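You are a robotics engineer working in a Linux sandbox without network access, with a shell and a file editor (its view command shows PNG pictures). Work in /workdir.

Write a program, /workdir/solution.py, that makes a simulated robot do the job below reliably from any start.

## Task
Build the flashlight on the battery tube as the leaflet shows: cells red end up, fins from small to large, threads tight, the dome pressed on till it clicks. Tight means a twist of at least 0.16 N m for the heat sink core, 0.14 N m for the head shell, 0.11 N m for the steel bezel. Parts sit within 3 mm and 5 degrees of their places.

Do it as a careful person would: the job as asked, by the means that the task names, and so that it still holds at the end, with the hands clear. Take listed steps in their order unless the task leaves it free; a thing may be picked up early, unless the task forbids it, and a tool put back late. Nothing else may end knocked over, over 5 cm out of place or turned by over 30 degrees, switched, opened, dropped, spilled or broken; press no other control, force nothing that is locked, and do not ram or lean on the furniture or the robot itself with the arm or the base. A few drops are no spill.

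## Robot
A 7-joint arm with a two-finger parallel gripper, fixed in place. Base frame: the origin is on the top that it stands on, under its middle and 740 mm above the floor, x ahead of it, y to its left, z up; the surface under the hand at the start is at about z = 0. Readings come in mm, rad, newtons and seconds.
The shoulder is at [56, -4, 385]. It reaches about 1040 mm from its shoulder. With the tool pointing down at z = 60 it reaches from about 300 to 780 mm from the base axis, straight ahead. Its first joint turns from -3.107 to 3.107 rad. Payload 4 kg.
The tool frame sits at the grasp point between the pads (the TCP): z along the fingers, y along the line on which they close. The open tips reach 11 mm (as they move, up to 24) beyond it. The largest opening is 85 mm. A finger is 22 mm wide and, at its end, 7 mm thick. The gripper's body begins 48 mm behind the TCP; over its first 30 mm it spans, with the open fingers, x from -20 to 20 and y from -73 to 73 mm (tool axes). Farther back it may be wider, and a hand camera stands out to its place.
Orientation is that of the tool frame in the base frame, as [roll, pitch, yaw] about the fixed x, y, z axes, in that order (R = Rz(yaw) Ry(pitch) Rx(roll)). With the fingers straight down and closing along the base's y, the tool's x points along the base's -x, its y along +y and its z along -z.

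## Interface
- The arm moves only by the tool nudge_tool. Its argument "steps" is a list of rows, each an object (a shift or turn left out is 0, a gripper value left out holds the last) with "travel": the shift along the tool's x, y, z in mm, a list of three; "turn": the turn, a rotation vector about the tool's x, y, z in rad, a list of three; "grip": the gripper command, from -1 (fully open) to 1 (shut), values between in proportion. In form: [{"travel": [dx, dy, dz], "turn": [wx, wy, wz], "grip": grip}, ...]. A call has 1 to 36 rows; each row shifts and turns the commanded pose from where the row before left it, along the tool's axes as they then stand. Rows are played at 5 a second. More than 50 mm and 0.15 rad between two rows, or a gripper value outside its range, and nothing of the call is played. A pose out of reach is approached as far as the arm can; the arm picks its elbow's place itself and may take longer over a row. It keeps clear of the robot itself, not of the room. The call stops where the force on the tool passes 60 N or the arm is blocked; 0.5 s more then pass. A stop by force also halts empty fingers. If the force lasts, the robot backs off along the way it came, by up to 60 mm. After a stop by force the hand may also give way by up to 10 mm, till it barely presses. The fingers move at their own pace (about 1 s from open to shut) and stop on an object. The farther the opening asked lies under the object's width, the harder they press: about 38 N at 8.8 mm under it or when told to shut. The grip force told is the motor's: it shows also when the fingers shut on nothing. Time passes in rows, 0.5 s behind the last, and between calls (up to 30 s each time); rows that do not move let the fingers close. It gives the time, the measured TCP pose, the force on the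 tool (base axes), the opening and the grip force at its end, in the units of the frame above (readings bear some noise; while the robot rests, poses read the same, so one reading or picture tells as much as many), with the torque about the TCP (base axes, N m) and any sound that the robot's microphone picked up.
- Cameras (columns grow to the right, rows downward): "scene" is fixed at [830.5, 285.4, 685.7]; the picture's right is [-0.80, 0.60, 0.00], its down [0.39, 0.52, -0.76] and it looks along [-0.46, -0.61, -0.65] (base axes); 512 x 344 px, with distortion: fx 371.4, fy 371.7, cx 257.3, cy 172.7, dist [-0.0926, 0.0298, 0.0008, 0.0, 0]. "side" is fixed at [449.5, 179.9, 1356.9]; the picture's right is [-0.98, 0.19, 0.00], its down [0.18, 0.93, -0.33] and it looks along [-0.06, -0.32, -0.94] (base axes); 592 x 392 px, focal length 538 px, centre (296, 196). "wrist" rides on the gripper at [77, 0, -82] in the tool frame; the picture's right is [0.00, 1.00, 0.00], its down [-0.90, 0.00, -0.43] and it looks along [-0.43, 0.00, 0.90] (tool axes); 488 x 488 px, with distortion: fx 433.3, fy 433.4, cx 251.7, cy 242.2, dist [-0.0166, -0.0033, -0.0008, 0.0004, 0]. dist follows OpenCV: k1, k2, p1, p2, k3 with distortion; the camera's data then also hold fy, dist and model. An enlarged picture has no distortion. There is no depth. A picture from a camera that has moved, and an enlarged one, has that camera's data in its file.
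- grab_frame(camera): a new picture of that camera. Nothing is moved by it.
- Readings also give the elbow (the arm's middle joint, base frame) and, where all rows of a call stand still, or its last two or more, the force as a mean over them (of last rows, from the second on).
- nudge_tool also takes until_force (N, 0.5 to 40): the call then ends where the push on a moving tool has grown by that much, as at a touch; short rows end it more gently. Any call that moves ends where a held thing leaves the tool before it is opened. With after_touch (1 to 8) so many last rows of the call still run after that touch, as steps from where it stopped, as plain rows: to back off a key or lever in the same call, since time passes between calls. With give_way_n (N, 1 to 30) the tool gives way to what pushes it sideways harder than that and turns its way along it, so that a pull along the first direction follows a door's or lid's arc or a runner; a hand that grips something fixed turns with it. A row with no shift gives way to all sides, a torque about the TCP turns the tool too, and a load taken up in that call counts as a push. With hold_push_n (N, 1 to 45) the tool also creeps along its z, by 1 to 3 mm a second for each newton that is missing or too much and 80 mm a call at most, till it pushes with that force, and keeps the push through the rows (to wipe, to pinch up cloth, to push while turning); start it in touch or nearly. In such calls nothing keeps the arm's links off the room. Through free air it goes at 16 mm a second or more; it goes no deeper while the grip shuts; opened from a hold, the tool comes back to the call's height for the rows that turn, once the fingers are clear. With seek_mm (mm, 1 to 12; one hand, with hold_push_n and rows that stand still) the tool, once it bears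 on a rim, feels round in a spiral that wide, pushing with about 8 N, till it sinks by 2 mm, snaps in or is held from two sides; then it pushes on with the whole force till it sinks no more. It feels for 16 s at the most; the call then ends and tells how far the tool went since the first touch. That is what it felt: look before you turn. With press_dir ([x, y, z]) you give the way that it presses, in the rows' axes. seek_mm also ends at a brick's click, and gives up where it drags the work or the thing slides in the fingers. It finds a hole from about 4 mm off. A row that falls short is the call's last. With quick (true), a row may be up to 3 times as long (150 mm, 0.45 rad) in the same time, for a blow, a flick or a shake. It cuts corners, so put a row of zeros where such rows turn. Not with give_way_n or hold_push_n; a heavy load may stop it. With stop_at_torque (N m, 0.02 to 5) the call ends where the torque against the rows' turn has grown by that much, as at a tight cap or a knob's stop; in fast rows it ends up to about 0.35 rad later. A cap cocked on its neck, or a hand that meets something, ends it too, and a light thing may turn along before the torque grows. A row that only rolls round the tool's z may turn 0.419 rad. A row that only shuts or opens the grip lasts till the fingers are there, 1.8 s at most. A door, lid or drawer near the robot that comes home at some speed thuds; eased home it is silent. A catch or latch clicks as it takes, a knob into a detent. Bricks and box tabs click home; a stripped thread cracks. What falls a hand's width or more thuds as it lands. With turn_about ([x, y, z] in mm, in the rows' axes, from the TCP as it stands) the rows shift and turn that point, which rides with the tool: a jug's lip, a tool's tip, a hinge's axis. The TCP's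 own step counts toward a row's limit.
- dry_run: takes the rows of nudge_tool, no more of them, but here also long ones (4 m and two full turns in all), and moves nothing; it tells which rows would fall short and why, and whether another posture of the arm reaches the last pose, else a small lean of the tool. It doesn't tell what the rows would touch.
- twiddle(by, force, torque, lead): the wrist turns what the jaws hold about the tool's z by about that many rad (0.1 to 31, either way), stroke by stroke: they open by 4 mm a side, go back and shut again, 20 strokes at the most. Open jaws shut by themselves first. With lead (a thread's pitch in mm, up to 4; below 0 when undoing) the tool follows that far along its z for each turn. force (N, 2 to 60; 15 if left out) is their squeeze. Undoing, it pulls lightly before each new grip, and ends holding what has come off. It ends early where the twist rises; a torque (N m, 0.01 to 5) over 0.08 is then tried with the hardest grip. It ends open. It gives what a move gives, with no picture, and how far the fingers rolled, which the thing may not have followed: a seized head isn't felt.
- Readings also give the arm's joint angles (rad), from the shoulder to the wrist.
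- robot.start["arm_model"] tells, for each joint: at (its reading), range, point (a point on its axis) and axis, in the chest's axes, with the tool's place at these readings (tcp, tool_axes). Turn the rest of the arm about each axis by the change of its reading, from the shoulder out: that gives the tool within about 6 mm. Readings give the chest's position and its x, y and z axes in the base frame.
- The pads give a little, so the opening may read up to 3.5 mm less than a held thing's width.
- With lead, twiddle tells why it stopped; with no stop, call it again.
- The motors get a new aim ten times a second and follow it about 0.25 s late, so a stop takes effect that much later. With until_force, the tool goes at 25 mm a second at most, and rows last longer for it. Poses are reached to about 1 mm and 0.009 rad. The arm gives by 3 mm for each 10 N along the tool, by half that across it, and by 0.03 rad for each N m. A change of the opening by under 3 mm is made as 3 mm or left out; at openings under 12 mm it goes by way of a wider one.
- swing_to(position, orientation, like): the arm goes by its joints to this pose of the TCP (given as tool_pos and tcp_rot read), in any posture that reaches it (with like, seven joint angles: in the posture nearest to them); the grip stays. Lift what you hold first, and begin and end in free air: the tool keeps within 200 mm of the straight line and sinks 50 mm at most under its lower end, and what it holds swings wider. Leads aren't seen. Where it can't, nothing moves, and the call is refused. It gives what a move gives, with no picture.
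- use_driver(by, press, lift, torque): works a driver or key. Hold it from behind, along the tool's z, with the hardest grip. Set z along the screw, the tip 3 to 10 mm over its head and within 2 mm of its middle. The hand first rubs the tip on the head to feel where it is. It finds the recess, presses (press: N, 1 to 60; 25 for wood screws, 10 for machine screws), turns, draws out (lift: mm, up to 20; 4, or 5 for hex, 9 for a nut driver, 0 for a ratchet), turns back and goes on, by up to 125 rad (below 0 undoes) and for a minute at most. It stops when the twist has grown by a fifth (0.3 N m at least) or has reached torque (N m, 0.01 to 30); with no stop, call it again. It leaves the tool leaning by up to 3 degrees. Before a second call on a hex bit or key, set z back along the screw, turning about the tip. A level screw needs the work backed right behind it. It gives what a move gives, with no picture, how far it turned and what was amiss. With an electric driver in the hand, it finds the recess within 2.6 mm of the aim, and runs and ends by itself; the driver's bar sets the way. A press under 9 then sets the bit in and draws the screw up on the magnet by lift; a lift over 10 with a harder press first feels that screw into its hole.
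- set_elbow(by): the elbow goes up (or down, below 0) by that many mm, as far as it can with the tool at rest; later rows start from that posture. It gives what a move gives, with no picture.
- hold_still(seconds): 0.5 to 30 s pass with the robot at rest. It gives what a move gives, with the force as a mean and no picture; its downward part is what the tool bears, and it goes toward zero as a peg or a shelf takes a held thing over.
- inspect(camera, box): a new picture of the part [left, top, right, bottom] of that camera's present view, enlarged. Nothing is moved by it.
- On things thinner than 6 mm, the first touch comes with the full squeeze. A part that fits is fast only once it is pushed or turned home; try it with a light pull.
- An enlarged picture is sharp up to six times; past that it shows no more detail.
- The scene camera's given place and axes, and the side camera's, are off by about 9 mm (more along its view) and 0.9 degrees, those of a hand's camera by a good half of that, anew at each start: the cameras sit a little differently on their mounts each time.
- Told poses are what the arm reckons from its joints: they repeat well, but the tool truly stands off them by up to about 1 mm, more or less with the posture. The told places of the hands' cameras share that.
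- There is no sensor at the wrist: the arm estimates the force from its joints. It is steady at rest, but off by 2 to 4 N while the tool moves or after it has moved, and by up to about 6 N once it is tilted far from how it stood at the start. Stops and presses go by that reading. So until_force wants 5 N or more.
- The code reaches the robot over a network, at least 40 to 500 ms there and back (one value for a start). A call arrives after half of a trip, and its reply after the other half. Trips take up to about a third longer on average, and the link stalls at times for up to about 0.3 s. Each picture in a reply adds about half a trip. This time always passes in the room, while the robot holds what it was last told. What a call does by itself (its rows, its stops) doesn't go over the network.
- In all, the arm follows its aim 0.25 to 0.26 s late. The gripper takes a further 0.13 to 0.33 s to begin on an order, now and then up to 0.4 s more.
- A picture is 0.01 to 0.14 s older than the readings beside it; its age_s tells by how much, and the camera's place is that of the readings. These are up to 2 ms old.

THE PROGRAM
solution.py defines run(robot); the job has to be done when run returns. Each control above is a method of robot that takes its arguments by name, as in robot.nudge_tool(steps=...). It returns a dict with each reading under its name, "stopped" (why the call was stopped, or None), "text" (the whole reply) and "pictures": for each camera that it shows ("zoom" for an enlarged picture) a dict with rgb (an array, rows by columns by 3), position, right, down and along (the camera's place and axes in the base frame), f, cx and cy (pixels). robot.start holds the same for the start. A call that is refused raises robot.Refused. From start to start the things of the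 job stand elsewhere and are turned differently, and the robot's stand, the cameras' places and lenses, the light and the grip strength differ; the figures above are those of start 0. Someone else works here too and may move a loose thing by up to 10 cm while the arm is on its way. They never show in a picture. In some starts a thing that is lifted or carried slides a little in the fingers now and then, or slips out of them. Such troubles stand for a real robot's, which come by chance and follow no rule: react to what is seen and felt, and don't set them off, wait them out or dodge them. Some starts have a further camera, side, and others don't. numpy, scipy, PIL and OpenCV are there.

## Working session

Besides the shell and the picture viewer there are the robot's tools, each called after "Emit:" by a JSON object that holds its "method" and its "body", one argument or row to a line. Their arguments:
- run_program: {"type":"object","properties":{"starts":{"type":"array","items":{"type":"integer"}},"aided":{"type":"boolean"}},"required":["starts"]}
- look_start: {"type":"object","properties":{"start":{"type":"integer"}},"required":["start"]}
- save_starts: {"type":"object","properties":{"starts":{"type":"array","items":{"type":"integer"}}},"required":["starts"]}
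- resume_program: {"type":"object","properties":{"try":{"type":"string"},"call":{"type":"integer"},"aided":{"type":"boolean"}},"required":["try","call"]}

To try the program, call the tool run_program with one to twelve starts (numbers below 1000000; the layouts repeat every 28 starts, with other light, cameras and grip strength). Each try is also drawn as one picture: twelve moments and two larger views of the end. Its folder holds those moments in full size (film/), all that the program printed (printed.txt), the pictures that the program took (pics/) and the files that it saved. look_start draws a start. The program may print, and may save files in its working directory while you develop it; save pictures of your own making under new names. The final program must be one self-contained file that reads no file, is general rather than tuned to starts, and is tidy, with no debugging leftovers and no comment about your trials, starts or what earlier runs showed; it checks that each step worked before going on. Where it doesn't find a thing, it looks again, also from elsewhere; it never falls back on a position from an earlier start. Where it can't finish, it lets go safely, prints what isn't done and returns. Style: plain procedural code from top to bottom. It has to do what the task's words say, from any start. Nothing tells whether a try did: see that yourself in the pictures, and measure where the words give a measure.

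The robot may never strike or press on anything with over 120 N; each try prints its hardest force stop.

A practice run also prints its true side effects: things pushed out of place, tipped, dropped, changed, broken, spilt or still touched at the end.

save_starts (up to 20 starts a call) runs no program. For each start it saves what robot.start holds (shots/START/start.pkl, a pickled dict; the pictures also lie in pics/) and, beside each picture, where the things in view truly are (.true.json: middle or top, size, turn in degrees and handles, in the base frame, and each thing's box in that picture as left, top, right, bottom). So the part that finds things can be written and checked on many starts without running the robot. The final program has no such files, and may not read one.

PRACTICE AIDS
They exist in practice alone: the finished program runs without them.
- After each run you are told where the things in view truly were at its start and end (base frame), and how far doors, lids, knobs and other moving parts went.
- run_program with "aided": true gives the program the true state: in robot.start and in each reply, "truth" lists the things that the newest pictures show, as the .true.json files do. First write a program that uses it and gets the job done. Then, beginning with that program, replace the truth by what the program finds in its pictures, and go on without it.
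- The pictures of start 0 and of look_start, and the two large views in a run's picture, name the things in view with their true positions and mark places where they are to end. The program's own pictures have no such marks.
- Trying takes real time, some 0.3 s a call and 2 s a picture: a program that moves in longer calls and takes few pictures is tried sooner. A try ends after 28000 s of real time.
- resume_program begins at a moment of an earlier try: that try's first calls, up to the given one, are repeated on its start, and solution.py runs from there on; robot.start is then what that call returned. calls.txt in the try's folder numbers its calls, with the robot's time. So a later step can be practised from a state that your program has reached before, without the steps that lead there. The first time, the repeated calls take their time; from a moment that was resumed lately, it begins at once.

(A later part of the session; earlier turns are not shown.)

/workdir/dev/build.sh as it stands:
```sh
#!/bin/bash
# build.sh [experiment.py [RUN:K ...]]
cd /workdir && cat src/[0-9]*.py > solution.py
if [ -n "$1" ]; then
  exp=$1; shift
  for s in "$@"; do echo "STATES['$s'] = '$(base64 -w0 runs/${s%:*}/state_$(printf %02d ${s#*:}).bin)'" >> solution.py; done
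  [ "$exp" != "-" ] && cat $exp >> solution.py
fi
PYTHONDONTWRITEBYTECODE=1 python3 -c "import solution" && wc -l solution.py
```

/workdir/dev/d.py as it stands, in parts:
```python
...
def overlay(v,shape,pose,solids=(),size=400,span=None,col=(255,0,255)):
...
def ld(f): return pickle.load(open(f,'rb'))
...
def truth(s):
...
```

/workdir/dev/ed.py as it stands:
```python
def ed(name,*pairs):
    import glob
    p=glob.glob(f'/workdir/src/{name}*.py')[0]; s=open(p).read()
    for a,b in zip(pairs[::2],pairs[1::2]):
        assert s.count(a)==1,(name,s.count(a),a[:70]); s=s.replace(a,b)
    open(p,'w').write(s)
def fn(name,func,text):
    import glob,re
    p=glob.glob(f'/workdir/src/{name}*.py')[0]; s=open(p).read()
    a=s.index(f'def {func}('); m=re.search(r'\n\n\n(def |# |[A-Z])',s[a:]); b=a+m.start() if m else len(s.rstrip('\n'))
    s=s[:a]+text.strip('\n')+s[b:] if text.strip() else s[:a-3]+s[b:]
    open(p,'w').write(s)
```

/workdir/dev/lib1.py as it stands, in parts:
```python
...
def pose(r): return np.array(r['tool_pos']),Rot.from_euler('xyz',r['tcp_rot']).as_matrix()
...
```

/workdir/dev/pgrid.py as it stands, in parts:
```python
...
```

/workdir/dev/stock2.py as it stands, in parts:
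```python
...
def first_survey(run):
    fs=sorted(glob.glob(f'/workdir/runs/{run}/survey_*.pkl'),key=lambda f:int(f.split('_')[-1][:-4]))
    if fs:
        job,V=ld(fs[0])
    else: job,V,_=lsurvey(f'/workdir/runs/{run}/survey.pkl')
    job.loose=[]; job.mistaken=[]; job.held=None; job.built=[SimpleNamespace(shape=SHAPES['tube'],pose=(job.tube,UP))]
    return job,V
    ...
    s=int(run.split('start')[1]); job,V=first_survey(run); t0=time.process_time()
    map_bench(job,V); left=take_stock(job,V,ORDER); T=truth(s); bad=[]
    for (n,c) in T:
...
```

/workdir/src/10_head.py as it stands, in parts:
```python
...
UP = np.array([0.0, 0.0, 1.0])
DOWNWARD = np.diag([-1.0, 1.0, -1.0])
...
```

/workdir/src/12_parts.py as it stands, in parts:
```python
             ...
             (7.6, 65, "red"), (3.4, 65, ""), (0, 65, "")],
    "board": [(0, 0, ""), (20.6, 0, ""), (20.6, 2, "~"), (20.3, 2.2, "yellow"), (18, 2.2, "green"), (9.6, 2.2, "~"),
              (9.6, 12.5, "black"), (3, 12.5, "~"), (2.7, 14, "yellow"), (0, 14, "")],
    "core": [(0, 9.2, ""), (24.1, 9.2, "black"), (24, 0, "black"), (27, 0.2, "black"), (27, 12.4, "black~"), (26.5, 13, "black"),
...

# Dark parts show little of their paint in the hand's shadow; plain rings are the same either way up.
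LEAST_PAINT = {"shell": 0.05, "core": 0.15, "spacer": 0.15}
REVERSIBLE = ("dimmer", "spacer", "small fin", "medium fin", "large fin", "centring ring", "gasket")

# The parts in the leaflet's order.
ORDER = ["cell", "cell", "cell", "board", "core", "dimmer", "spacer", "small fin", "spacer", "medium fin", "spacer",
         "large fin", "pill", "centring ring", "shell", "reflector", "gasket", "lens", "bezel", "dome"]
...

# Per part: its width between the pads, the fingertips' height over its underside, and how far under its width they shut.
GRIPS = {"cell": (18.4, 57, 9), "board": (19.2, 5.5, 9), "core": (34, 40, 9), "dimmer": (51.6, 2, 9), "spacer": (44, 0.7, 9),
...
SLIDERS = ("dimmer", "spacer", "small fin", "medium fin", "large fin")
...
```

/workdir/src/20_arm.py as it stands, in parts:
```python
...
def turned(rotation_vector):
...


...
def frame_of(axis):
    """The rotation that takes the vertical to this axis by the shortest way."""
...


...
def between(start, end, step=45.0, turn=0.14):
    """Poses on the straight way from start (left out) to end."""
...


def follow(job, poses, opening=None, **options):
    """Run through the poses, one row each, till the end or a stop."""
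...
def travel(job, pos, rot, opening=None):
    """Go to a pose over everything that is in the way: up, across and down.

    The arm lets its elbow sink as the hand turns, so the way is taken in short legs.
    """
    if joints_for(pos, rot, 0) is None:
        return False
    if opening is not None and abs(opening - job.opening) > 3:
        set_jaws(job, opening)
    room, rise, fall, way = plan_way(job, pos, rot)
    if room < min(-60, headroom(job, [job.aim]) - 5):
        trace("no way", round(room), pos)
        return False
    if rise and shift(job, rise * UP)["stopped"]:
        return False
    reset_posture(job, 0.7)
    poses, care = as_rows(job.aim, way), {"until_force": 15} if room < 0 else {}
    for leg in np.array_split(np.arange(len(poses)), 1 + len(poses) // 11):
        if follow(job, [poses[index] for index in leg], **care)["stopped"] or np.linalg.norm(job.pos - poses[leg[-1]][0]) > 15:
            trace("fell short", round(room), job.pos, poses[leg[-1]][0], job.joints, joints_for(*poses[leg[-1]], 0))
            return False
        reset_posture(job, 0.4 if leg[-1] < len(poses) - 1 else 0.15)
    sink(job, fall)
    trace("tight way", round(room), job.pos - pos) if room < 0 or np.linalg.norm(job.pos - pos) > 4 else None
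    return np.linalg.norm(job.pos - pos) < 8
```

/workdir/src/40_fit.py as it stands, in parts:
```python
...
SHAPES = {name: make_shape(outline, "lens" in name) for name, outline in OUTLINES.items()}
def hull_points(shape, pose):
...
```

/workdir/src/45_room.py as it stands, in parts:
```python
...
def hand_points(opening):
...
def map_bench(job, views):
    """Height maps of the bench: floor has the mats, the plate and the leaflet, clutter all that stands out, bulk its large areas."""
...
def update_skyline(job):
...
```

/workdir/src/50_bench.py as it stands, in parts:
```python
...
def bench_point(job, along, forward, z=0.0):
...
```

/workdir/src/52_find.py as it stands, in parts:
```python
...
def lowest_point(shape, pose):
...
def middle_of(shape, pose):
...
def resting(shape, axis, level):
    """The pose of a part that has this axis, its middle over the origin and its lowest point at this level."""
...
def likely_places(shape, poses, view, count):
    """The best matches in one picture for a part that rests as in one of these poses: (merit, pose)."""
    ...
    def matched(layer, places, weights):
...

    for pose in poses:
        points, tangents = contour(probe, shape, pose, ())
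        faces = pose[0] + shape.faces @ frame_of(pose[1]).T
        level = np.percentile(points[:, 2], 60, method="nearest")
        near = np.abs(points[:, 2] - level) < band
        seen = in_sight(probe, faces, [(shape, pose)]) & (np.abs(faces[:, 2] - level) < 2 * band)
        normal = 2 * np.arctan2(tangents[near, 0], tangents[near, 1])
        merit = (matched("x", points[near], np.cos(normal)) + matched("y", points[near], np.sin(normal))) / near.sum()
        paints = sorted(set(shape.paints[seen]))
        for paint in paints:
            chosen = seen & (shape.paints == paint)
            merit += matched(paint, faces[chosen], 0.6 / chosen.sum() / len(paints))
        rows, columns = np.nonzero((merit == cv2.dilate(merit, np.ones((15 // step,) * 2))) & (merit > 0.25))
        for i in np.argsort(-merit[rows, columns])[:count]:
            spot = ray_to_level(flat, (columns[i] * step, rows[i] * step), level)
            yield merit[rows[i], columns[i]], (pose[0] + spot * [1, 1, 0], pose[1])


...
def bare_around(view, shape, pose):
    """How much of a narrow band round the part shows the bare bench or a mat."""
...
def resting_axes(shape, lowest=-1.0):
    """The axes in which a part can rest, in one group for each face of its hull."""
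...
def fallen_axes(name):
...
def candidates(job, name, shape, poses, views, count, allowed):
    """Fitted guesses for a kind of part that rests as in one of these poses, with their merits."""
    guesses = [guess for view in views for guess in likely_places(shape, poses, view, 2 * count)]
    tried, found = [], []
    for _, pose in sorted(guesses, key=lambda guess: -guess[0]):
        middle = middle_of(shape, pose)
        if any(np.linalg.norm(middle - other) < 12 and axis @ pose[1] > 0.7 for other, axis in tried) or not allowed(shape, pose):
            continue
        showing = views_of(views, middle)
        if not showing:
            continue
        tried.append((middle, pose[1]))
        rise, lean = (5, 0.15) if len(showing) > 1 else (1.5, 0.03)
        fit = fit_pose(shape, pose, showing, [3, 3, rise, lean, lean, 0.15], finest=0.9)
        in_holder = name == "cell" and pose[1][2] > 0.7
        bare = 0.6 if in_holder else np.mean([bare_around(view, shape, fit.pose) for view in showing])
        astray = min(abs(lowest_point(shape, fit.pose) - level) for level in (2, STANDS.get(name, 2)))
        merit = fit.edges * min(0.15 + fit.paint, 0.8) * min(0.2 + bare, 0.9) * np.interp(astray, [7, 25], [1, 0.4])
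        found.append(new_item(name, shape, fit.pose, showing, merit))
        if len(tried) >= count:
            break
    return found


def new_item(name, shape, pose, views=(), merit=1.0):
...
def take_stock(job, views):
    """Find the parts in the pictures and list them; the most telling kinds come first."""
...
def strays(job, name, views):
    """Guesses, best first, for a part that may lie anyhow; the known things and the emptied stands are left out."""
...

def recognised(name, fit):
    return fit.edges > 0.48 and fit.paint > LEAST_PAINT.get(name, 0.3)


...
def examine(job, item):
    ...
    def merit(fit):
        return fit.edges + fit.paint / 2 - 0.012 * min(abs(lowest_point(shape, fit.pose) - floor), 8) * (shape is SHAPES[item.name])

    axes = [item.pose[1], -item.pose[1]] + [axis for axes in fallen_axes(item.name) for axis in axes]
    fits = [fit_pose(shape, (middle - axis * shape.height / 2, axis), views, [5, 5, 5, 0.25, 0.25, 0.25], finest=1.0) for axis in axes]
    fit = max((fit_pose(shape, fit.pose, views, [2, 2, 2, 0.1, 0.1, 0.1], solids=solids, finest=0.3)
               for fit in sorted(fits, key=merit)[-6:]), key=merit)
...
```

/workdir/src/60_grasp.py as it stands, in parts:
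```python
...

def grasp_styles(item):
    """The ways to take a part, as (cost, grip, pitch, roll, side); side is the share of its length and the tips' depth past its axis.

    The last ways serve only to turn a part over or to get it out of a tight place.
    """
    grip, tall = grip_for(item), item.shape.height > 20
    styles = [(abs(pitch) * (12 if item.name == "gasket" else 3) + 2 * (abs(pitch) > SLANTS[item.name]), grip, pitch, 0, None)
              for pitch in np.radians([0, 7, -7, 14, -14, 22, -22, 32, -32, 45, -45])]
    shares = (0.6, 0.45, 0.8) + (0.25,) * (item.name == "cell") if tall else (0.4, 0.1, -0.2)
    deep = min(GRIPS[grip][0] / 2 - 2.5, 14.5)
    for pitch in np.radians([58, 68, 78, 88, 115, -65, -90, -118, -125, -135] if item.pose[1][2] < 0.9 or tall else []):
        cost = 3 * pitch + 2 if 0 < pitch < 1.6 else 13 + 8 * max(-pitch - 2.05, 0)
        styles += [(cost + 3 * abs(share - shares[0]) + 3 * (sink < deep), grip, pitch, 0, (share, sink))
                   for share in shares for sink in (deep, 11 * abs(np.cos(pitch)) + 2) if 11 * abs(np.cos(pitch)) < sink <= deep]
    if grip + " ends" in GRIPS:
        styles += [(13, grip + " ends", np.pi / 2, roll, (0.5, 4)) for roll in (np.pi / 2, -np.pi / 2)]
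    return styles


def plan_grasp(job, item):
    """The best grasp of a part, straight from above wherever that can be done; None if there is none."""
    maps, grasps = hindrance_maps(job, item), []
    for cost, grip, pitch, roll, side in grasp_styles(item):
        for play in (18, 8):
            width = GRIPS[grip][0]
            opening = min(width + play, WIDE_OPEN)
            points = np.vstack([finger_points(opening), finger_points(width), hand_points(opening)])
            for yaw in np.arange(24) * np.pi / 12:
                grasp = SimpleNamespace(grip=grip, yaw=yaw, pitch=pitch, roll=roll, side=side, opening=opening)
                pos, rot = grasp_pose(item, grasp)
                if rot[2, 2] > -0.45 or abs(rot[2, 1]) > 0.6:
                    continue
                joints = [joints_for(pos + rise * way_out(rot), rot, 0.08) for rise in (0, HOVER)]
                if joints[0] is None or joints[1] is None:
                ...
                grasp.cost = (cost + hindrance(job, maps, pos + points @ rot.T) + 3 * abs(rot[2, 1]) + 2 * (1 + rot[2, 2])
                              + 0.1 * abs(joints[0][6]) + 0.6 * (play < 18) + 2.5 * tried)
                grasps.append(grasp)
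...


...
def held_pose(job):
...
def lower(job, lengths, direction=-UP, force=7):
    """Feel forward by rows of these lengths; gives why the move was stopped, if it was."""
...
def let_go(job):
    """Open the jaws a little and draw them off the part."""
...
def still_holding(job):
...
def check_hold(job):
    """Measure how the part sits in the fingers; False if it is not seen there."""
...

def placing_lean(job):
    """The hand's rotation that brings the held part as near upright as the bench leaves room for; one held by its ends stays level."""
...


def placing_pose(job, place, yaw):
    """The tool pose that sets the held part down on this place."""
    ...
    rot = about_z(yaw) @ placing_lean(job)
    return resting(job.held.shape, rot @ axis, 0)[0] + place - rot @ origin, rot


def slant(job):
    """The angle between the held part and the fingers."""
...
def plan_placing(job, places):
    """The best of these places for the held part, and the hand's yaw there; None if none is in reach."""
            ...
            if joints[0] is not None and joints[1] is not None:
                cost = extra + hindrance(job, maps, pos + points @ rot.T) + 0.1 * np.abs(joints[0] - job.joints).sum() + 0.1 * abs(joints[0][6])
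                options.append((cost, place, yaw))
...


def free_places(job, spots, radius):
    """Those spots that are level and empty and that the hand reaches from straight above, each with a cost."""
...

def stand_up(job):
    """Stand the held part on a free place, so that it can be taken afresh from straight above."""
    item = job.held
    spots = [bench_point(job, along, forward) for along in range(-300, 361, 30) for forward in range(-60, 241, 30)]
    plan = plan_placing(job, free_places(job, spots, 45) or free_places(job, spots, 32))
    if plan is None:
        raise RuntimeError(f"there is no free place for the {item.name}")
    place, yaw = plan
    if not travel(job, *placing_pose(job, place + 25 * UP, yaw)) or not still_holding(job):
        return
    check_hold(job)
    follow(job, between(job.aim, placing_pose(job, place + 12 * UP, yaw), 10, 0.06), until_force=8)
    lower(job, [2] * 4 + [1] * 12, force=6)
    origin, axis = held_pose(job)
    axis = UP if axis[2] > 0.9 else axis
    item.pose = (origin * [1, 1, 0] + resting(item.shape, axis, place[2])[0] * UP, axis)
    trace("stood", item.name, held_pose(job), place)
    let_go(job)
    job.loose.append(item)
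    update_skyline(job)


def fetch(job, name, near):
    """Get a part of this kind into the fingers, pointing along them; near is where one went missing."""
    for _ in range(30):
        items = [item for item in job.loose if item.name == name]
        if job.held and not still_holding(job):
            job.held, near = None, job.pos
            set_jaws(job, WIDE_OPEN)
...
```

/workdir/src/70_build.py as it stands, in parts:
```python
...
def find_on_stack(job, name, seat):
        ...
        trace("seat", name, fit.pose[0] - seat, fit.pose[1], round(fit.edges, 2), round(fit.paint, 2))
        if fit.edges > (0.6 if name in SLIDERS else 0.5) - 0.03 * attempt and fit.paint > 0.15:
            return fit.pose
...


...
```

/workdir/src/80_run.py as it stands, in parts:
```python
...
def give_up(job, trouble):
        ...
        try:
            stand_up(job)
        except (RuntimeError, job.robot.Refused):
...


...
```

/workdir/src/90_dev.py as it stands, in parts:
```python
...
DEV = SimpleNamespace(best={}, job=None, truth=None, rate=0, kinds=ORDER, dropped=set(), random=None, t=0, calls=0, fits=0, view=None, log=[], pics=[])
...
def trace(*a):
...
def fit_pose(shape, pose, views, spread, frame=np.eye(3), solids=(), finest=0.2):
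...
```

```bash
cd /workdir && cat > dev/e1.py <<'EOF'
from ed import *
ed('12', '''    "board": [(0, 0, ""), (20.6, 0, ""), (20.6, 2, "~"), (20.3, 2.2, "yellow"), (18, 2.2, "green"), (9.6, 2.2, "~"),
              (9.6, 12.5, "black"), (3, 12.5, "~"), (2.7, 14, "yellow"), (0, 14, "")],''',
'''    "board": [(0, 0, "green"), (6, 0, "yellow"), (17, 0, "green"), (20.6, 0, ""), (20.6, 2, "~"), (20.3, 2.2, "yellow"),
              (18, 2.2, "green"), (9.6, 2.2, "~"), (9.6, 12.5, "black"), (3, 12.5, "~"), (2.7, 14, "yellow"), (0, 14, "")],''',
'''# Dark parts show little of their paint in the hand's shadow; plain rings are the same either way up.
LEAST_PAINT = {"shell": 0.05, "core": 0.15, "spacer": 0.15}
REVERSIBLE = ("dimmer", "spacer", "small fin", "medium fin", "large fin", "centring ring", "gasket")
''', '''# Plain rings are the same either way up.
REVERSIBLE = ("dimmer", "spacer", "small fin", "medium fin", "large fin", "centring ring", "gasket")
''',
'''# Per part: its width between''', '''# How well edges and paint have to match; dark and glassy parts show little of either.
LEAST_MATCH = dict.fromkeys(ORDER, (0.6, 0.45)) | {"cell": (0.5, 0.25), "core": (0.5, 0.2), "shell": (0.5, 0.05), "spacer": (0.58, 0.3),
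                                                   "dimmer": (0.58, 0.45), "lens": (0.5, 0.45), "pill": (0.64, 0.55)}

# Per part: its width between''')
fn('52', 'recognised', '''
def recognised(name, fit, leeway=0.0):
    return fit.edges > LEAST_MATCH[name][0] - leeway and fit.paint > LEAST_MATCH[name][1] - leeway
''')
ed('70', '''        if fit.edges > (0.6 if name in SLIDERS else 0.5) - 0.03 * attempt and fit.paint > 0.15:''', '''        if recognised(name, fit, 0.025 * attempt):''')
ed('52', '''        merit = (matched("x", points[near], np.cos(normal)) + matched("y", points[near], np.sin(normal))) / near.sum()
        paints = sorted(set(shape.paints[seen]))
        for paint in paints:
            chosen = seen & (shape.paints == paint)
            merit += matched(paint, faces[chosen], 0.6 / chosen.sum() / len(paints))
        rows, columns = np.nonzero((merit == cv2.dilate(merit, np.ones((15 // step,) * 2))) & (merit > 0.25))
''', '''        edges = (matched("x", points[near], np.cos(normal)) + matched("y", points[near], np.sin(normal))) / near.sum()
        patches = {paint: faces[seen & (shape.paints == paint)] for paint in sorted(set(shape.paints[seen]))}
        paints = [matched(paint, patch, 1 / len(patch)) for paint, patch in patches.items()]
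        merit = (0.2 + edges) * (0.25 + np.mean(paints or [edges], 0))
        rows, columns = np.nonzero((merit == cv2.dilate(merit, np.ones((15 // step,) * 2))) & (merit > 0.11))
''',
'''        return fit.edges + fit.paint / 2 - 0.012 * min(abs(lowest_point(shape, fit.pose) - floor), 8) * (shape is SHAPES[item.name])

    axes = [item.pose[1], -item.pose[1]] + [axis for axes in fallen_axes(item.name) for axis in axes]
    fits = [fit_pose(shape, (middle - axis * shape.height / 2, axis), views, [5, 5, 5, 0.25, 0.25, 0.25], finest=1.0) for axis in axes]
''', '''        height = lowest_point(shape, fit.pose) - floor
        return fit.edges + fit.paint / 2 - np.interp(height, [-20, -8, 0, 8], [0.6, 0.1, 0, 0.1]) * (shape is SHAPES[item.name])

    guesses = [(middle - axis * shape.height / 2, axis) for axis in (item.pose[1], -item.pose[1])]
    level = max(lowest_point(shape, item.pose), floor)
    for axis in (axis for axes in fallen_axes(item.name) for axis in axes):
        guesses += [(resting(shape, axis, z)[0] + middle * [1, 1, 0], axis) for z in {floor, level if level > floor + 8 else floor}]
    fits = [fit_pose(shape, guess, views, [5, 5, 5, 0.25, 0.25, 0.25], finest=1.0) for guess in guesses]
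''')
ed('20', 'if room < min(-60, headroom', 'if room < min(-150, headroom')
ed('60', '''+ 0.1 * abs(joints[0][6]) + 0.6 * (play < 18) + 2.5 * tried)''', '''+ strain(joints[0]) + 0.6 * (play < 18) + 2.5 * tried ** 2)''',
'''0.1 * np.abs(joints[0] - job.joints).sum() + 0.1 * abs(joints[0][6])''', '''0.1 * np.abs(joints[0] - job.joints).sum() + strain(joints[0])''',
'''def grasp_styles(item):''', '''def strain(joints):
    """A cost for a wrist that is wound up or bent to the side."""
    return 0.1 * abs(joints[6]) + 3 * max(abs(joints[4]) - 1.1, 0)


def grasp_styles(item):''',
'for _ in range(30):\n        items', 'for _ in range(40):\n        items')
fn('60', 'placing_lean', '''
def shortfall(job, rot):
    """How far the held part stays over the bench when the hand, turned thus, has come down to it."""
    hull = hull_points(job.held.shape, job.held.in_hand)
    return max((hull @ rot[2]).min() + 3 - (hand_points(job.opening) @ rot[2]).min(), 0)


def placing_lean(job):
    """The hand's rotation that brings the held part as near upright as the bench leaves room for.

    A part that is being turned over is tipped from a little higher; one that cannot be stood is laid down as it is.
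    """
    axis = job.held.in_hand[1]
    righting = Rotation.from_matrix(frame_of(-axis).T).as_rotvec()
    least = 1 - 0.17 / max(slant(job), 0.17) if job.held.name == "cell" else 0
    for share in np.linspace(1, least, 61) if abs(axis[1]) < 0.7 else []:
        if shortfall(job, DOWNWARD @ turned(righting * share)) <= 20 * (slant(job) > 1.9):
            return DOWNWARD @ turned(righting * share)
    return DOWNWARD
''')
ed('60', '''    return resting(job.held.shape, rot @ axis, 0)[0] + place - rot @ origin, rot''', '''    return resting(job.held.shape, rot @ axis, shortfall(job, rot))[0] + place - rot @ origin, rot''')
fn('60', 'stand_up', '''
def stand_up(job):
    """Stand the held part on a free place, so that it can be taken afresh from straight above."""
    item = job.held
    spots = [bench_point(job, along, forward) for along in range(-300, 361, 30) for forward in range(-60, 241, 30)]
    places = free_places(job, spots, 45) or free_places(job, spots, 32)
    while True:
        plan = plan_placing(job, places)
        if plan is None:
            raise RuntimeError(f"there is no free place for the {item.name}")
        place, yaw = plan
        arrived = travel(job, *placing_pose(job, place + 25 * UP, yaw))
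        if not still_holding(job):
            return
        if arrived:
            break
        places = [entry for entry in places if np.linalg.norm(entry[1] - place) > 70]
    check_hold(job)
    follow(job, between(job.aim, placing_pose(job, place + 12 * UP, yaw), 10, 0.06), until_force=8)
    lower(job, [2] * 4 + [1] * (1 if shortfall(job, job.aim[1]) > 1 else 12), force=6)
    origin, axis = held_pose(job)
    axis = UP if axis[2] > (0.3 if slant(job) > 1.9 else 0.9) else axis
    item.pose = (origin * [1, 1, 0] + resting(item.shape, axis, place[2])[0] * UP, axis)
    trace("stood", item.name, held_pose(job), place)
    let_go(job)
    job.loose.append(item)
    update_skyline(job)
''')
EOF
dev/py dev/e1.py && dev/build.sh && sed -i 's/left=take_stock(job,V,ORDER)/take_stock(job,V); left=20-len(job.loose)/; s/job.mistaken=\[\]; //; /show(job,V/d; /from stock import show/d; s/SimpleNamespace(shape=SHAPES\[.tube.\]/SimpleNamespace(name="tube",shape=SHAPES["tube"]/' dev/stock2.py && cat dev/py && nproc && ls runs/*/survey*.pkl | sed 's/survey.*//' | sort -u | tr '\n' ' '
```

```text
1802 solution.py
#!/bin/bash
cd /workdir; OMP_NUM_THREADS=1 OPENBLAS_NUM_THREADS=1 PYTHONDONTWRITEBYTECODE=1 PYTHONPATH=$PYTHONPATH:/workdir/dev exec python3 "$@"
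2
runs/010_start0/ runs/010_start12/ runs/012_start4/ runs/013_start10/ runs/014_start14/ runs/014_start17/ runs/014_start19/ runs/014_start20/ runs/014_start23/ runs/014_start8/ runs/015_start0/ runs/015_start14/ runs/015_start3/ runs/016_start14/ runs/017_start14/ runs/017_start3/ runs/018_start14/ runs/018_start20/ runs/018_start3/ runs/018_start4/ runs/025_start0/ runs/026_start14/ runs/026_start20/ runs/026_start3/ runs/026_start4/ runs/033_start1/ runs/033_start10/ runs/033_start17/ runs/033_start2/ runs/033_start20/ runs/033_start4/ runs/033_start5/ runs/033_start8/ runs/034_start1/ runs/035_start10/ runs/035_start20/ runs/035_start5/ runs/036_start11/ runs/036_start12/ runs/036_start13/ runs/036_start15/ runs/036_start16/ runs/036_start19/ runs/036_start3/ runs/036_start6/ runs/036_start7/ runs/036_start9/ runs/038_start0/ runs/038_start14/ runs/038_start18/ runs/038_start21/ runs/038_start22/ runs/038_start24/ runs/039_start18/ runs/039_start22/ runs/039_start24/ runs/039_start25/ runs/039_start26/ runs/039_start27/ 
```

```bash
cd /workdir && (timeout 560 dev/py dev/stock2.py 036_start11 036_start12 036_start13 036_start15 036_start16 036_start19 036_start3 036_start6 036_start7 036_start9 033_start1 033_start10 > /tmp/a.txt 2>&1 & timeout 560 dev/py dev/stock2.py 033_start17 033_start2 033_start20 033_start4 033_start5 033_start8 038_start0 038_start14 038_start18 038_start21 039_start22 039_start24 > /tmp/b.txt 2>&1; wait); cat /tmp/a.txt /tmp/b.txt
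```

```text
036_start11 left 0 off [] 24s 254 MB []
036_start12 left 0 off [] 23s 255 MB []
036_start13 left 0 off [] 24s 258 MB [('cell', 0.22), ('cell', 0.18)]
036_start15 left 0 off [] 24s 260 MB []
036_start16 left 0 off [('pill', 4)] 24s 260 MB [('cell', 0.17)]
036_start19 left 0 off [] 23s 261 MB []
036_start3 left 0 off [] 23s 261 MB []
036_start6 left 0 off [] 23s 264 MB []
036_start7 left 0 off [] 24s 264 MB [('cell', 0.22)]
036_start9 left 0 off [] 23s 264 MB [('cell', 0.19)]
033_start1 left 0 off [] 23s 264 MB []
033_start10 left 0 off [('dimmer', 6)] 23s 264 MB [('cell', 0.22)]
033_start17 left 0 off [] 24s 253 MB []
033_start2 left 0 off [] 23s 256 MB []
033_start20 left 0 off [] 24s 260 MB []
033_start4 left 1 off [('cell', 101)] 24s 260 MB []
033_start5 left 0 off [] 24s 260 MB []
033_start8 left 0 off [] 22s 260 MB [('shell', 0.21), ('cell', 0.13)]
038_start0 left 0 off [] 23s 260 MB []
038_start14 left 0 off [] 24s 260 MB []
038_start18 left 0 off [] 24s 262 MB []
038_start21 left 0 off [] 24s 262 MB []
039_start22 left 0 off [] 22s 262 MB [('cell', 0.18)]
039_start24 left 0 off [('spacer', 9)] 24s 262 MB [('shell', 0.18)]
```

```bash
cd /workdir; grep -h "stock" runs/033_start4/trace.txt runs/039_start24/trace.txt runs/033_start10/trace.txt runs/033_start8/trace.txt; cat > dev/v.py <<'EOF'
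from d import *
from stock2 import first_survey
job,V=first_survey('033_start4'); map_bench(job,V)
T=[c for n,c in truth(4) if n=='cell']; print(T,[t.get('tilt') for (n,c),t in truth(4).items() if n=='cell'])
shape=SHAPES['cell']
for axes in resting_axes(shape,-0.5)[:2]:
    poses=[resting(shape,a,3) for a in axes]
    G=sorted([g for v in V for g in likely_places(shape,poses,v,14)],key=lambda g:-g[0])
    print(len(axes),[(round(float(m),2),middle_of(shape,p).round().tolist()) for m,p in G[:25]])
take_stock(job,V); print([(middle_of(i.shape,i.pose).round(),i.merit) for i in job.loose if i.name=='cell'])
job,V=ld('runs/039_start25/survey_864.pkl'); job.loose=[]; job.built=[new_item('tube',SHAPES['tube'],(job.tube,UP))]
t=time.process_time()
print([(round(float(i.merit),2),middle_of(i.shape,i.pose).round(),i.pose[1].round(1)) for i in strays(job,'gasket',V)[:5]],time.process_time()-t)
EOF
dev/py dev/v.py
```

```text
[78 129s] stock [('shell', 0.2)] 20
[89 131s] stock [('cell', 0.23), ('cell', 0.22)] 20
[84 166s] stock [('shell', 0.22), ('cell', 0.13)] 20
[(448.0, -347.0, 38.0), (364.0, -401.0, 19.0), (147.0, -466.0, 33.0)] [0, 70, 0]
1 [(0.89, [148.0, -466.0, 36.0]), (0.88, [449.0, -350.0, 36.0]), (0.83, [145.0, -466.0, 36.0]), (0.73, [447.0, -348.0, 36.0]), (0.69, [448.0, -348.0, 36.0]), (0.58, [449.0, -348.0, 36.0]), (0.48, [897.0, -298.0, 36.0]), (0.47, [944.0, -295.0, 36.0]), (0.46, [944.0, -250.0, 36.0]), (0.45, [943.0, -251.0, 36.0]), (0.44, [897.0, -295.0, 36.0]), (0.33, [384.0, -421.0, 36.0]), (0.3, [369.0, -420.0, 36.0]), (0.29, [1000.0, -360.0, 36.0]), (0.29, [896.0, -392.0, 36.0]), (0.28, [133.0, -452.0, 36.0]), (0.28, [896.0, -360.0, 36.0]), (0.28, [897.0, -376.0, 36.0]), (0.27, [1000.0, -376.0, 36.0]), (0.27, [352.0, -421.0, 36.0]), (0.27, [988.0, -469.0, 36.0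]), (0.27, [388.0, -405.0, 36.0]), (0.26, [444.0, -324.0, 36.0]), (0.26, [465.0, -324.0, 36.0]), (0.25, [950.0, -375.0, 36.0])]
16 [(0.54, [365.0, -401.0, 12.0]), (0.49, [365.0, -401.0, 12.0]), (0.48, [361.0, -402.0, 12.0]), (0.44, [364.0, -402.0, 12.0]), (0.39, [619.0, -199.0, 12.0]), (0.39, [614.0, -206.0, 12.0]), (0.37, [609.0, -201.0, 12.0]), (0.37, [614.0, -203.0, 12.0]), (0.37, [365.0, -401.0, 12.0]), (0.36, [363.0, -401.0, 12.0]), (0.36, [358.0, -389.0, 12.0]), (0.36, [571.0, -182.0, 12.0]), (0.35, [929.0, -362.0, 12.0]), (0.35, [621.0, -284.0, 12.0]), (0.35, [614.0, -197.0, 12.0]), (0.35, [612.0, -203.0, 12.0]), (0.35, [580.0, -167.0, 12.0]), (0.35, [369.0, -395.0, 12.0]), (0.34, [616.0, -370.0, 12.0]), (0.34, [1004.0, -362.0, 12.0]), (0.34, [621.0, -199.0, 12.0]), (0.34, [619.0, -289.0, 12.0]), (0.34, [580.0, -236.0, 12.0]), (0.34, [929.0, -379.0, 12.0]), (0.33, [614.0, -201.0, 12.0])]
[(array([ 147., -467.,   32.]), np.float64(0.38108871299342106)), (array([ 448., -348.,   38.]), np.float64(0.27276627707303536))]
[(0.45, array([ 258., -336.,   32.]), array([-1. ,  0.1, -0. ])), (0.45, array([ 258., -335.,   32.]), array([-1. ,  0.1, -0. ])), (0.42, array([ 258., -335.,   32.]), array([ 1. , -0.1,  0. ])), (0.42, array([ 258., -335.,   32.]), array([ 1. , -0.1,  0. ])), (0.21, array([ 262., -334.,   26.]), array([-1. ,  0.2,  0.1]))] 5.052224269
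```

```bash
cd /workdir && grep -h "stock\|search\|examine" runs/033_start4/trace.txt | head; cat > dev/v.py <<'EOF'
from d import *
from stock2 import first_survey
job,V=first_survey('033_start4'); map_bench(job,V)
shape=SHAPES['cell']; axes=resting_axes(shape,-0.5)[1]
F=candidates(job,'cell',shape,[resting(shape,a,3) for a in axes],V,11,lambda s,p:True)
print([(round(float(i.merit),2),middle_of(i.shape,i.pose).round().tolist(),i.pose[1].round(2).tolist()) for i in F[:5]])
i=F[0]; f=fit_pose(shape,i.pose,i.views,[4,4,5,.2,.2,.2],finest=.9); print(f,[bare_around(v,shape,f.pose) for v in i.views])
cv2.imwrite('dev/a.png',np.hstack([overlay(v,shape,i.pose,size=300,span=140) for v in i.views])[...,::-1])
print([(round(float(i.merit),2),middle_of(i.shape,i.pose).round().tolist()) for i in strays(job,'cell',V)[:6]])
EOF
dev/py dev/v.py
```

```text
[(0.09, [364.0, -401.0, 17.0], [-0.01, -0.97, 0.24]), (0.03, [620.0, -198.0, 16.0], [-0.98, 0.18, -0.04]), (0.03, [609.0, -204.0, 18.0], [0.41, 0.89, -0.19]), (0.06, [359.0, -388.0, 12.0], [-0.12, 0.99, 0.05]), (0.02, [571.0, -179.0, 16.0], [0.89, -0.45, -0.05])]
namespace(pose=(array([ 364.16, -370.19,    8.52]), array([-0.01, -0.96,  0.29])), edges=np.float64(0.5020997445504587), paint=np.float64(0.711664901813939)) [np.float32(0.0076631526), np.float32(0.037481416), np.float32(0.0317969)]
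[(0.38, [147.0, -467.0, 32.0]), (0.35, [147.0, -467.0, 28.0]), (0.27, [450.0, -348.0, 38.0]), (0.14, [142.0, -460.0, 40.0]), (0.1, [945.0, -296.0, 37.0]), (0.09, [898.0, -298.0, 39.0])]
```

View /workdir/dev/a.png

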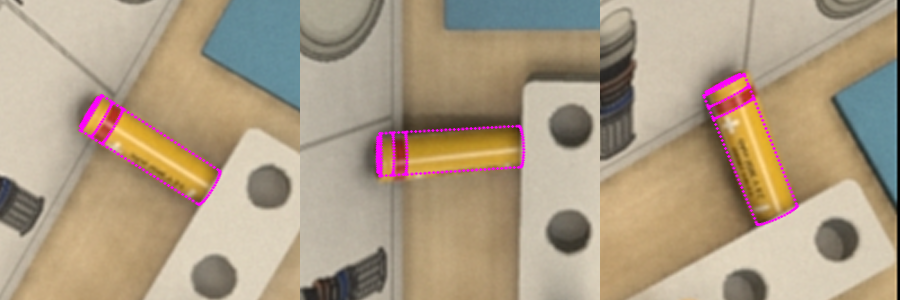

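```bash
cd /workdir && cat > dev/e1.py <<'EOF'
from ed import *
ed('52', 'min(0.2 + bare, 0.9)', 'min(0.35 + bare, 0.9)', 'bare = 0.6 if in_holder', 'bare = 0.45 if in_holder')
EOF
dev/py dev/e1.py && cat > exp/stress.py <<'EOF'
DEV.rate = 0.45
DEV.kinds = [n for n in ORDER if n not in ("cell",)]
EOF
dev/build.sh exp/stress.py; cat dev/drops.py; cat dev/sum.sh dev/tr.sh
```

```text
1804 solution.py
import sys,glob,re
for d in sorted(x for p in sys.argv[1:] for x in glob.glob(f'runs/{p}_start*')):
    L=open(d+'/trace.txt').read().splitlines(); out=[]
    for i,l in enumerate(L):
        m=re.match(r'\[(\d+) .*?TRUTH ([a-z ]+) from (\[.*?\]) (.*)',l)
        if m:
            T=eval(m[4]); T=[t for t in T if m[2].split()[-1] in t[0] and m[2].split()[0] in t[0] and 'teal' not in t[0]]
            end=next((x for x in L[i+1:] if re.search('checkpoint|FAILED|TRUTH',x)),'[0 ')
            real='' if 'DEV' in L[i+1] else '*'
            out.append(f"{m[1]}{real}:{m[2]} "+(f"t{T[0][2]} z{T[0][1][2]:.0f}" if T else '?')+f" +{int(end[1:].split()[0])-int(m[1])}"+('!' if 'FAILED' in end else ''))
    print(d[5:],' | '.join(out))
#!/bin/bash
# sum.sh RUNPREFIX: the unusual lines of each trace
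for d in /workdir/runs/$1_start*; do echo "== $(basename $d)"; grep -v "checkpoint\|\] measure .* 0\.[6-9][0-9]* [01]\.[0-9]* [0-4]\.[0-9]$\|\] grasp\|\] closed\|\] in hand.* 0\.[6-9][0-9]* [01]\.[0-9]*$\|\] lined up\|\] lowered\|\] seat.* 0\.[6-9][0-9]* [01]\.[0-9]*$\|twiddle\|\] pockets\|\] calibrate\|\] posture\|\] press\|! nudge_tool None \[\]\|heard: snap" $d/trace.txt | cut -c1-${2:-190}; done
#!/bin/bash
# tr.sh RUN FROM TO [width]: trace lines between call numbers
awk -v a=$2 -v b=$3 '{n=substr($1,2)+0} n>=a && n<=b' /workdir/runs/$1/trace.txt | sed 's/stopped in row \([0-9]*\): the force on the tool changed.*got/TOUCH \1/; s/; the commanded pose is now the measured one//; s/ (the readings are from after the stop)//; s/(\[/[/g; s/\])/]/g' | grep -v "nudge_tool None \[\]" | cut -c1-${4:-150}
```

Emit:
{"method": "run_program", "body": {
  "starts": [0,14,18,21,25,27],
  "aided": true
}}

```text
start 0: the program ran to its end; ended at 1737 s after 1118 calls; force stops 0; side effects: th tube tipped; picture: runs/040_start0/film.png
truly, at the start (base frame, mm): yellow cell middle [406.0, -414.0, 38.0], turned -177.0 degrees; yellow cell middle [358.0, -417.0, 38.0], turned -137.0 degrees; yellow cell middle [270.0, -89.0, 33.0], turned -133.0 degrees; driver board middle [635.0, -105.0, 7.0], turned 36.0 degrees; dimmer ring middle [444.0, -323.0, 9.0], turned -33.0 degrees; spacer ring middle [669.0, -257.0, 17.0], turned 179.0 degrees; small copper fin middle [584.0, -337.0, 18.0], turned 179.0 degrees; spacer ring middle [668.0, -339.0, 17.0], turned 179.0 degrees; medium copper fin middle [583.0, -419.0, 18.0], turned 179.0 degrees; spacer ring middle [667.0, -421.0, 17.0], turned 179.0 degrees; large copper fin middle [585.0, -255.0, 18.0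], turned 179.0 degrees; led pill middle [367.0, -155.0, 7.0], turned 94.0 degrees; reflector middle [30.0, -422.0, 22.0], turned 156.0 degrees; glow gasket middle [135.0, -333.0, 15.0], turned -180.0 degrees; domed lens middle [135.0, -251.0, 19.0], turned -180.0 degrees; heat sink core middle [503.0, -205.0, 25.0], turned 106.0 degrees
truly, at the end (base frame, mm): dimmer ring middle [397.0, -367.0, 27.0], turned 91.0 degrees; spacer ring middle [407.0, -270.0, 9.0], turned 144.0 degrees; small copper fin middle [412.0, -367.0, 27.0], turned 82.0 degrees; medium copper fin middle [422.0, -368.0, 27.0], turned -98.0 degrees; spacer ring middle [405.0, -367.0, 27.0], turned 87.0 degrees; large copper fin middle [437.0, -368.0, 28.0], turned -100.0 degrees; led pill middle [551.0, -393.0, 19.0], turned 60.0 degrees; centring ring middle [270.0, -239.0, 3.0], turned -171.0 degrees; reflector middle [30.0, -422.0, 22.0], turned 156.0 degrees; glow gasket middle [135.0, -333.0, 15.0], turned -180.0 degrees; domed lens middle [135.0, -251.0, 19.0], turned -180.0 degrees; heat sink core middle [412.0, -367.0, 28.0], turned -92.0 degrees; head shell middle [249.0, -189.0, 22.0], turned -12.0 degrees; steel bezel middle [51.0, -251.0, 21.0], turned -180.0 degrees; diffuser dome middle [-47.0, -454.0, 16.0], turned -85.0 degrees; battery tube middle [347.0, -365.0, 27.0], turned 79.0 degrees
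[1106 1737s] FAILED RuntimeError: the centring ring could not be picked up

start 14: the program ran to its end; ended at 1756 s after 979 calls; force stops 0; side effects: none; picture: runs/040_start14/film.png
truly, at the start (base frame, mm): yellow cell middle [433.0, -271.0, 33.0], turned 2.0 degrees; yellow cell middle [403.0, -330.0, 38.0], turned -143.0 degrees; yellow cell middle [348.0, -248.0, 33.0], turned 25.0 degrees; driver board middle [367.0, -89.0, 7.0], turned -137.0 degrees; dimmer ring middle [551.0, -258.0, 11.0], turned -172.0 degrees; spacer ring middle [706.0, -154.0, 17.0], turned -172.0 degrees; small copper fin middle [634.0, -246.0, 18.0], turned -172.0 degrees; spacer ring middle [717.0, -235.0, 17.0], turned -172.0 degrees; medium copper fin middle [645.0, -328.0, 18.0], turned -172.0 degrees; spacer ring middle [729.0, -316.0, 17.0], turned -172.0 degrees; large copper fin middle [622.0, -165.0, 18.0], turned -172.0 degrees; led pill middle [352.0, -11.0, 7.0], turned -2.0 degrees; reflector middle [-42.0, -231.0, 16.0], turned 125.0 degrees; glow gasket middle [185.0, -233.0, 15.0], turned -180.0 degrees; domed lens middle [185.0, -151.0, 19.0], turned -180.0 degrees; heat sink core middle [562.0, -339.0, 42.0], turned -172.0 degrees
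truly, at the end (base frame, mm): dimmer ring middle [400.0, -173.0, 95.0], turned -49.0 degrees; small copper fin middle [475.0, -182.0, 12.0], turned -52.0 degrees; spacer ring middle [446.0, -183.0, 19.0], turned -10.0 degrees; medium copper fin middle [495.0, -228.0, 9.0], turned -169.0 degrees; spacer ring middle [491.0, -185.0, 12.0], turned -50.0 degrees; large copper fin middle [401.0, -173.0, 109.0], turned 152.0 degrees; led pill middle [401.0, -173.0, 150.0], turned -30.0 degrees; centring ring middle [352.0, -357.0, 3.0], turned -137.0 degrees; reflector middle [-42.0, -231.0, 16.0], turned 125.0 degrees; glow gasket middle [185.0, -233.0, 15.0], turned -180.0 degrees; domed lens middle [185.0, -151.0, 19.0], turned -180.0 degrees; heat sink core middle [400.0, -173.0, 112.0], turned -167.0 degrees; head shell middle [242.0, 19.0, 19.0], turned 27.0 degrees; steel bezel middle [152.0, -333.0, 21.0], turned -16.0 degrees; diffuser dome middle [89.0, -243.0, 22.0], turned -84.0 degrees; three-cell stand middle [403.0, -330.0, 11.0], turned 177.0 degrees
[961 1755s] FAILED RuntimeError: the centring ring could not be picked up

start 18: the program ran to its end; ended at 1198 s after 609 calls; force stops 0; side effects: none; picture: runs/040_start18/film.png
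truly, at the start (base frame, mm): yellow cell middle [337.0, -455.0, 38.0], turned 163.0 degrees; yellow cell middle [219.0, -234.0, 33.0], turned 8.0 degrees; yellow cell middle [224.0, -322.0, 33.0], turned -142.0 degrees; driver board middle [438.0, -301.0, 13.0], turned 38.0 degrees; dimmer ring middle [644.0, -185.0, 5.0], turned -102.0 degrees; spacer ring middle [594.0, -274.0, 17.0], turned -179.0 degrees; small copper fin middle [512.0, -358.0, 18.0], turned -179.0 degrees; spacer ring middle [596.0, -356.0, 17.0], turned -179.0 degrees; medium copper fin middle [513.0, -440.0, 18.0], turned -179.0 degrees; spacer ring middle [597.0, -438.0, 17.0], turned -179.0 degrees; large copper fin middle [510.0, -276.0, 18.0], turned -179.0 degrees; led pill middle [178.0, -245.0, 11.0], turned 65.0 degrees; centring ring middle [111.0, -312.0, 17.0], turned 167.0 degrees; reflector middle [12.0, -485.0, 16.0], turned -13.0 degrees; glow gasket middle [29.0, -293.0, 15.0], turned 167.0 degrees; domed lens middle [48.0, -213.0, 19.0], turned 167.0 degrees
truly, at the end (base frame, mm): yellow cell middle [306.0, -284.0, 49.0], turned 166.0 degrees; yellow cell middle [306.0, -264.0, 49.0], turned 26.0 degrees; driver board middle [484.0, -59.0, 7.0], turned -111.0 degrees; dimmer ring middle [644.0, -185.0, 5.0], turned -102.0 degrees; spacer ring middle [594.0, -274.0, 17.0], turned -179.0 degrees; small copper fin middle [512.0, -358.0, 18.0], turned -179.0 degrees; spacer ring middle [596.0, -356.0, 17.0], turned -179.0 degrees; medium copper fin middle [513.0, -440.0, 18.0], turned -179.0 degrees; spacer ring middle [597.0, -438.0, 17.0], turned -179.0 degrees; large copper fin middle [510.0, -276.0, 18.0], turned -179.0 degrees; led pill middle [178.0, -245.0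, 11.0], turned 65.0 degrees; centring ring middle [111.0, -312.0, 17.0], turned 167.0 degrees; reflector middle [12.0, -485.0, 16.0], turned -13.0 degrees; glow gasket middle [29.0, -293.0, 15.0], turned 167.0 degrees; domed lens middle [48.0, -213.0, 19.0], turned 167.0 degrees; heat sink core middle [729.0, -391.0, 23.0], turned -8.0 degrees
[606 1197s] FAILED RuntimeError: the board could not be picked up

start 21: the program ran to its end; ended at 2143 s after 913 calls; force stops 0; side effects: none; picture: runs/040_start21/film.png
truly, at the start (base frame, mm): yellow cell middle [447.0, -402.0, 38.0], turned 175.0 degrees; yellow cell middle [399.0, -398.0, 38.0], turned -145.0 degrees; yellow cell middle [410.0, -457.0, 33.0], turned -77.0 degrees; driver board middle [469.0, -280.0, 11.0], turned 35.0 degrees; dimmer ring middle [824.0, -357.0, 5.0], turned 164.0 degrees; spacer ring middle [699.0, -251.0, 17.0], turned -180.0 degrees; small copper fin middle [615.0, -333.0, 18.0], turned -180.0 degrees; spacer ring middle [699.0, -333.0, 17.0], turned -180.0 degrees; medium copper fin middle [615.0, -415.0, 18.0], turned -180.0 degrees; spacer ring middle [699.0, -415.0, 17.0], turned -180.0 degrees; large copper fin middle [615.0, -251.0, 18.0], turned -180.0 degrees; led pill middle [538.0, -89.0, 7.0], turned 172.0 degrees; centring ring middle [269.0, -333.0, 17.0], turned -180.0 degrees; reflector middle [285.0, -235.0, 22.0], turned -79.0 degrees; glow gasket middle [185.0, -333.0, 15.0], turned -180.0 degrees; domed lens middle [185.0, -251.0, 19.0], turned -180.0 degrees
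truly, at the end (base frame, mm): dimmer ring middle [400.0, -273.0, 95.0], turned 140.0 degrees; small copper fin middle [400.0, -273.0, 109.0], turned 179.0 degrees; medium copper fin middle [400.0, -273.0, 122.0], turned 169.0 degrees; large copper fin middle [401.0, -273.0, 135.0], turned 173.0 degrees; centring ring middle [401.0, -272.0, 157.0], turned -159.0 degrees; reflector middle [400.0, -273.0, 170.0], turned 102.0 degrees; glow gasket middle [400.0, -273.0, 189.0], turned -167.0 degrees; domed lens middle [359.0, -347.0, 5.0], turned 36.0 degrees; heat sink core middle [400.0, -273.0, 112.0], turned -29.0 degrees; head shell middle [400.0, -273.0, 159.0], turned -153.0 degrees; steel bezel middle [400.0, -273.0, 185.0], turned 147.0 degrees; diffuser dome middle [400.0, -273.0, 211.0], turned 34.0 degrees; battery tube middle [400.0, -273.0, 47.0], turned -179.0 degrees; three-cell stand middle [396.0, -420.0, 11.0], turned 166.0 degrees; parts board middle [185.0, -333.0, 8.0], turned -180.0 degrees; flashlight leaflet middle [400.0, -597.0, 133.0], turned -180.0 degrees
[886 2142s] DONE

start 25: the program ran to its end; ended at 1634 s after 942 calls; force stops 0; side effects: none; picture: runs/040_start25/film.png
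truly, at the start (base frame, mm): yellow cell middle [461.0, -263.0, 33.0], turned -175.0 degrees; yellow cell middle [411.0, -239.0, 33.0], turned 70.0 degrees; yellow cell middle [291.0, -33.0, 33.0], turned 122.0 degrees; driver board middle [786.0, -199.0, 7.0], turned 12.0 degrees; dimmer ring middle [531.0, -233.0, 11.0], turned -180.0 degrees; spacer ring middle [699.0, -151.0, 17.0], turned -180.0 degrees; small copper fin middle [615.0, -233.0, 18.0], turned -180.0 degrees; spacer ring middle [699.0, -233.0, 17.0], turned -180.0 degrees; medium copper fin middle [615.0, -315.0, 18.0], turned -180.0 degrees; spacer ring middle [699.0, -315.0, 17.0], turned -180.0 degrees; large copper fin middle [615.0, -151.0, 18.0], turned -180.0 degrees; led pill middle [351.0, -237.0, 7.0], turned -11.0 degrees; centring ring middle [269.0, -233.0, 17.0], turned -180.0 degrees; reflector middle [-2.0, -189.0, 16.0], turned -25.0 degrees; glow gasket middle [185.0, -233.0, 15.0], turned -180.0 degrees; domed lens middle [185.0, -151.0, 19.0], turned -180.0 degrees
truly, at the end (base frame, mm): dimmer ring middle [400.0, -172.0, 95.0], turned 172.0 degrees; small copper fin middle [401.0, -173.0, 109.0], turned 82.0 degrees; medium copper fin middle [400.0, -173.0, 122.0], turned -168.0 degrees; large copper fin middle [400.0, -173.0, 135.0], turned 164.0 degrees; led pill middle [541.0, -176.0, 19.0], turned -19.0 degrees; centring ring middle [269.0, -233.0, 17.0], turned -180.0 degrees; reflector middle [-2.0, -189.0, 16.0], turned -25.0 degrees; glow gasket middle [185.0, -233.0, 15.0], turned -180.0 degrees; domed lens middle [185.0, -151.0, 19.0], turned -180.0 degrees; heat sink core middle [400.0, -173.0, 112.0], turned -33.0 degrees; head shell middle [398.0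, -44.0, 19.0], turned -24.0 degrees; steel bezel middle [315.0, -158.0, 21.0], turned 21.0 degrees; diffuser dome middle [109.0, -236.0, 22.0], turned -103.0 degrees; flashlight leaflet middle [399.0, -468.0, 133.0], turned -180.0 degrees; three-cell stand middle [400.0, -298.0, 11.0], turned 180.0 degrees; battery tube middle [400.0, -173.0, 47.0], turned -179.0 degrees
[921 1634s] FAILED RuntimeError: the pill was not found

start 27: the program ran to its end; ended at 1272 s after 726 calls; force stops 0; side effects: none; picture: runs/040_start27/film.png
truly, at the start (base frame, mm): yellow cell middle [447.0, -451.0, 38.0], turned 175.0 degrees; yellow cell middle [399.0, -447.0, 38.0], turned -145.0 degrees; yellow cell middle [351.0, -443.0, 38.0], turned -105.0 degrees; driver board middle [816.0, -293.0, 7.0], turned -21.0 degrees; dimmer ring middle [687.0, -84.0, 5.0], turned -9.0 degrees; spacer ring middle [699.0, -251.0, 17.0], turned -180.0 degrees; small copper fin middle [615.0, -333.0, 18.0], turned -180.0 degrees; spacer ring middle [699.0, -333.0, 17.0], turned -180.0 degrees; medium copper fin middle [615.0, -415.0, 18.0], turned -180.0 degrees; spacer ring middle [699.0, -415.0, 17.0], turned -180.0 degrees; large copper fin middle [615.0, -251.0, 18.0], turned -180.0 degrees; led pill middle [423.0, -133.0, 7.0], turned -155.0 degrees; centring ring middle [269.0, -333.0, 17.0], turned -180.0 degrees; reflector middle [93.0, -492.0, 16.0], turned -65.0 degrees; glow gasket middle [185.0, -333.0, 15.0], turned -180.0 degrees; domed lens middle [185.0, -251.0, 19.0], turned -180.0 degrees
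truly, at the end (base frame, mm): 
[711 1272s] FAILED RuntimeError: the large fin was not found
```

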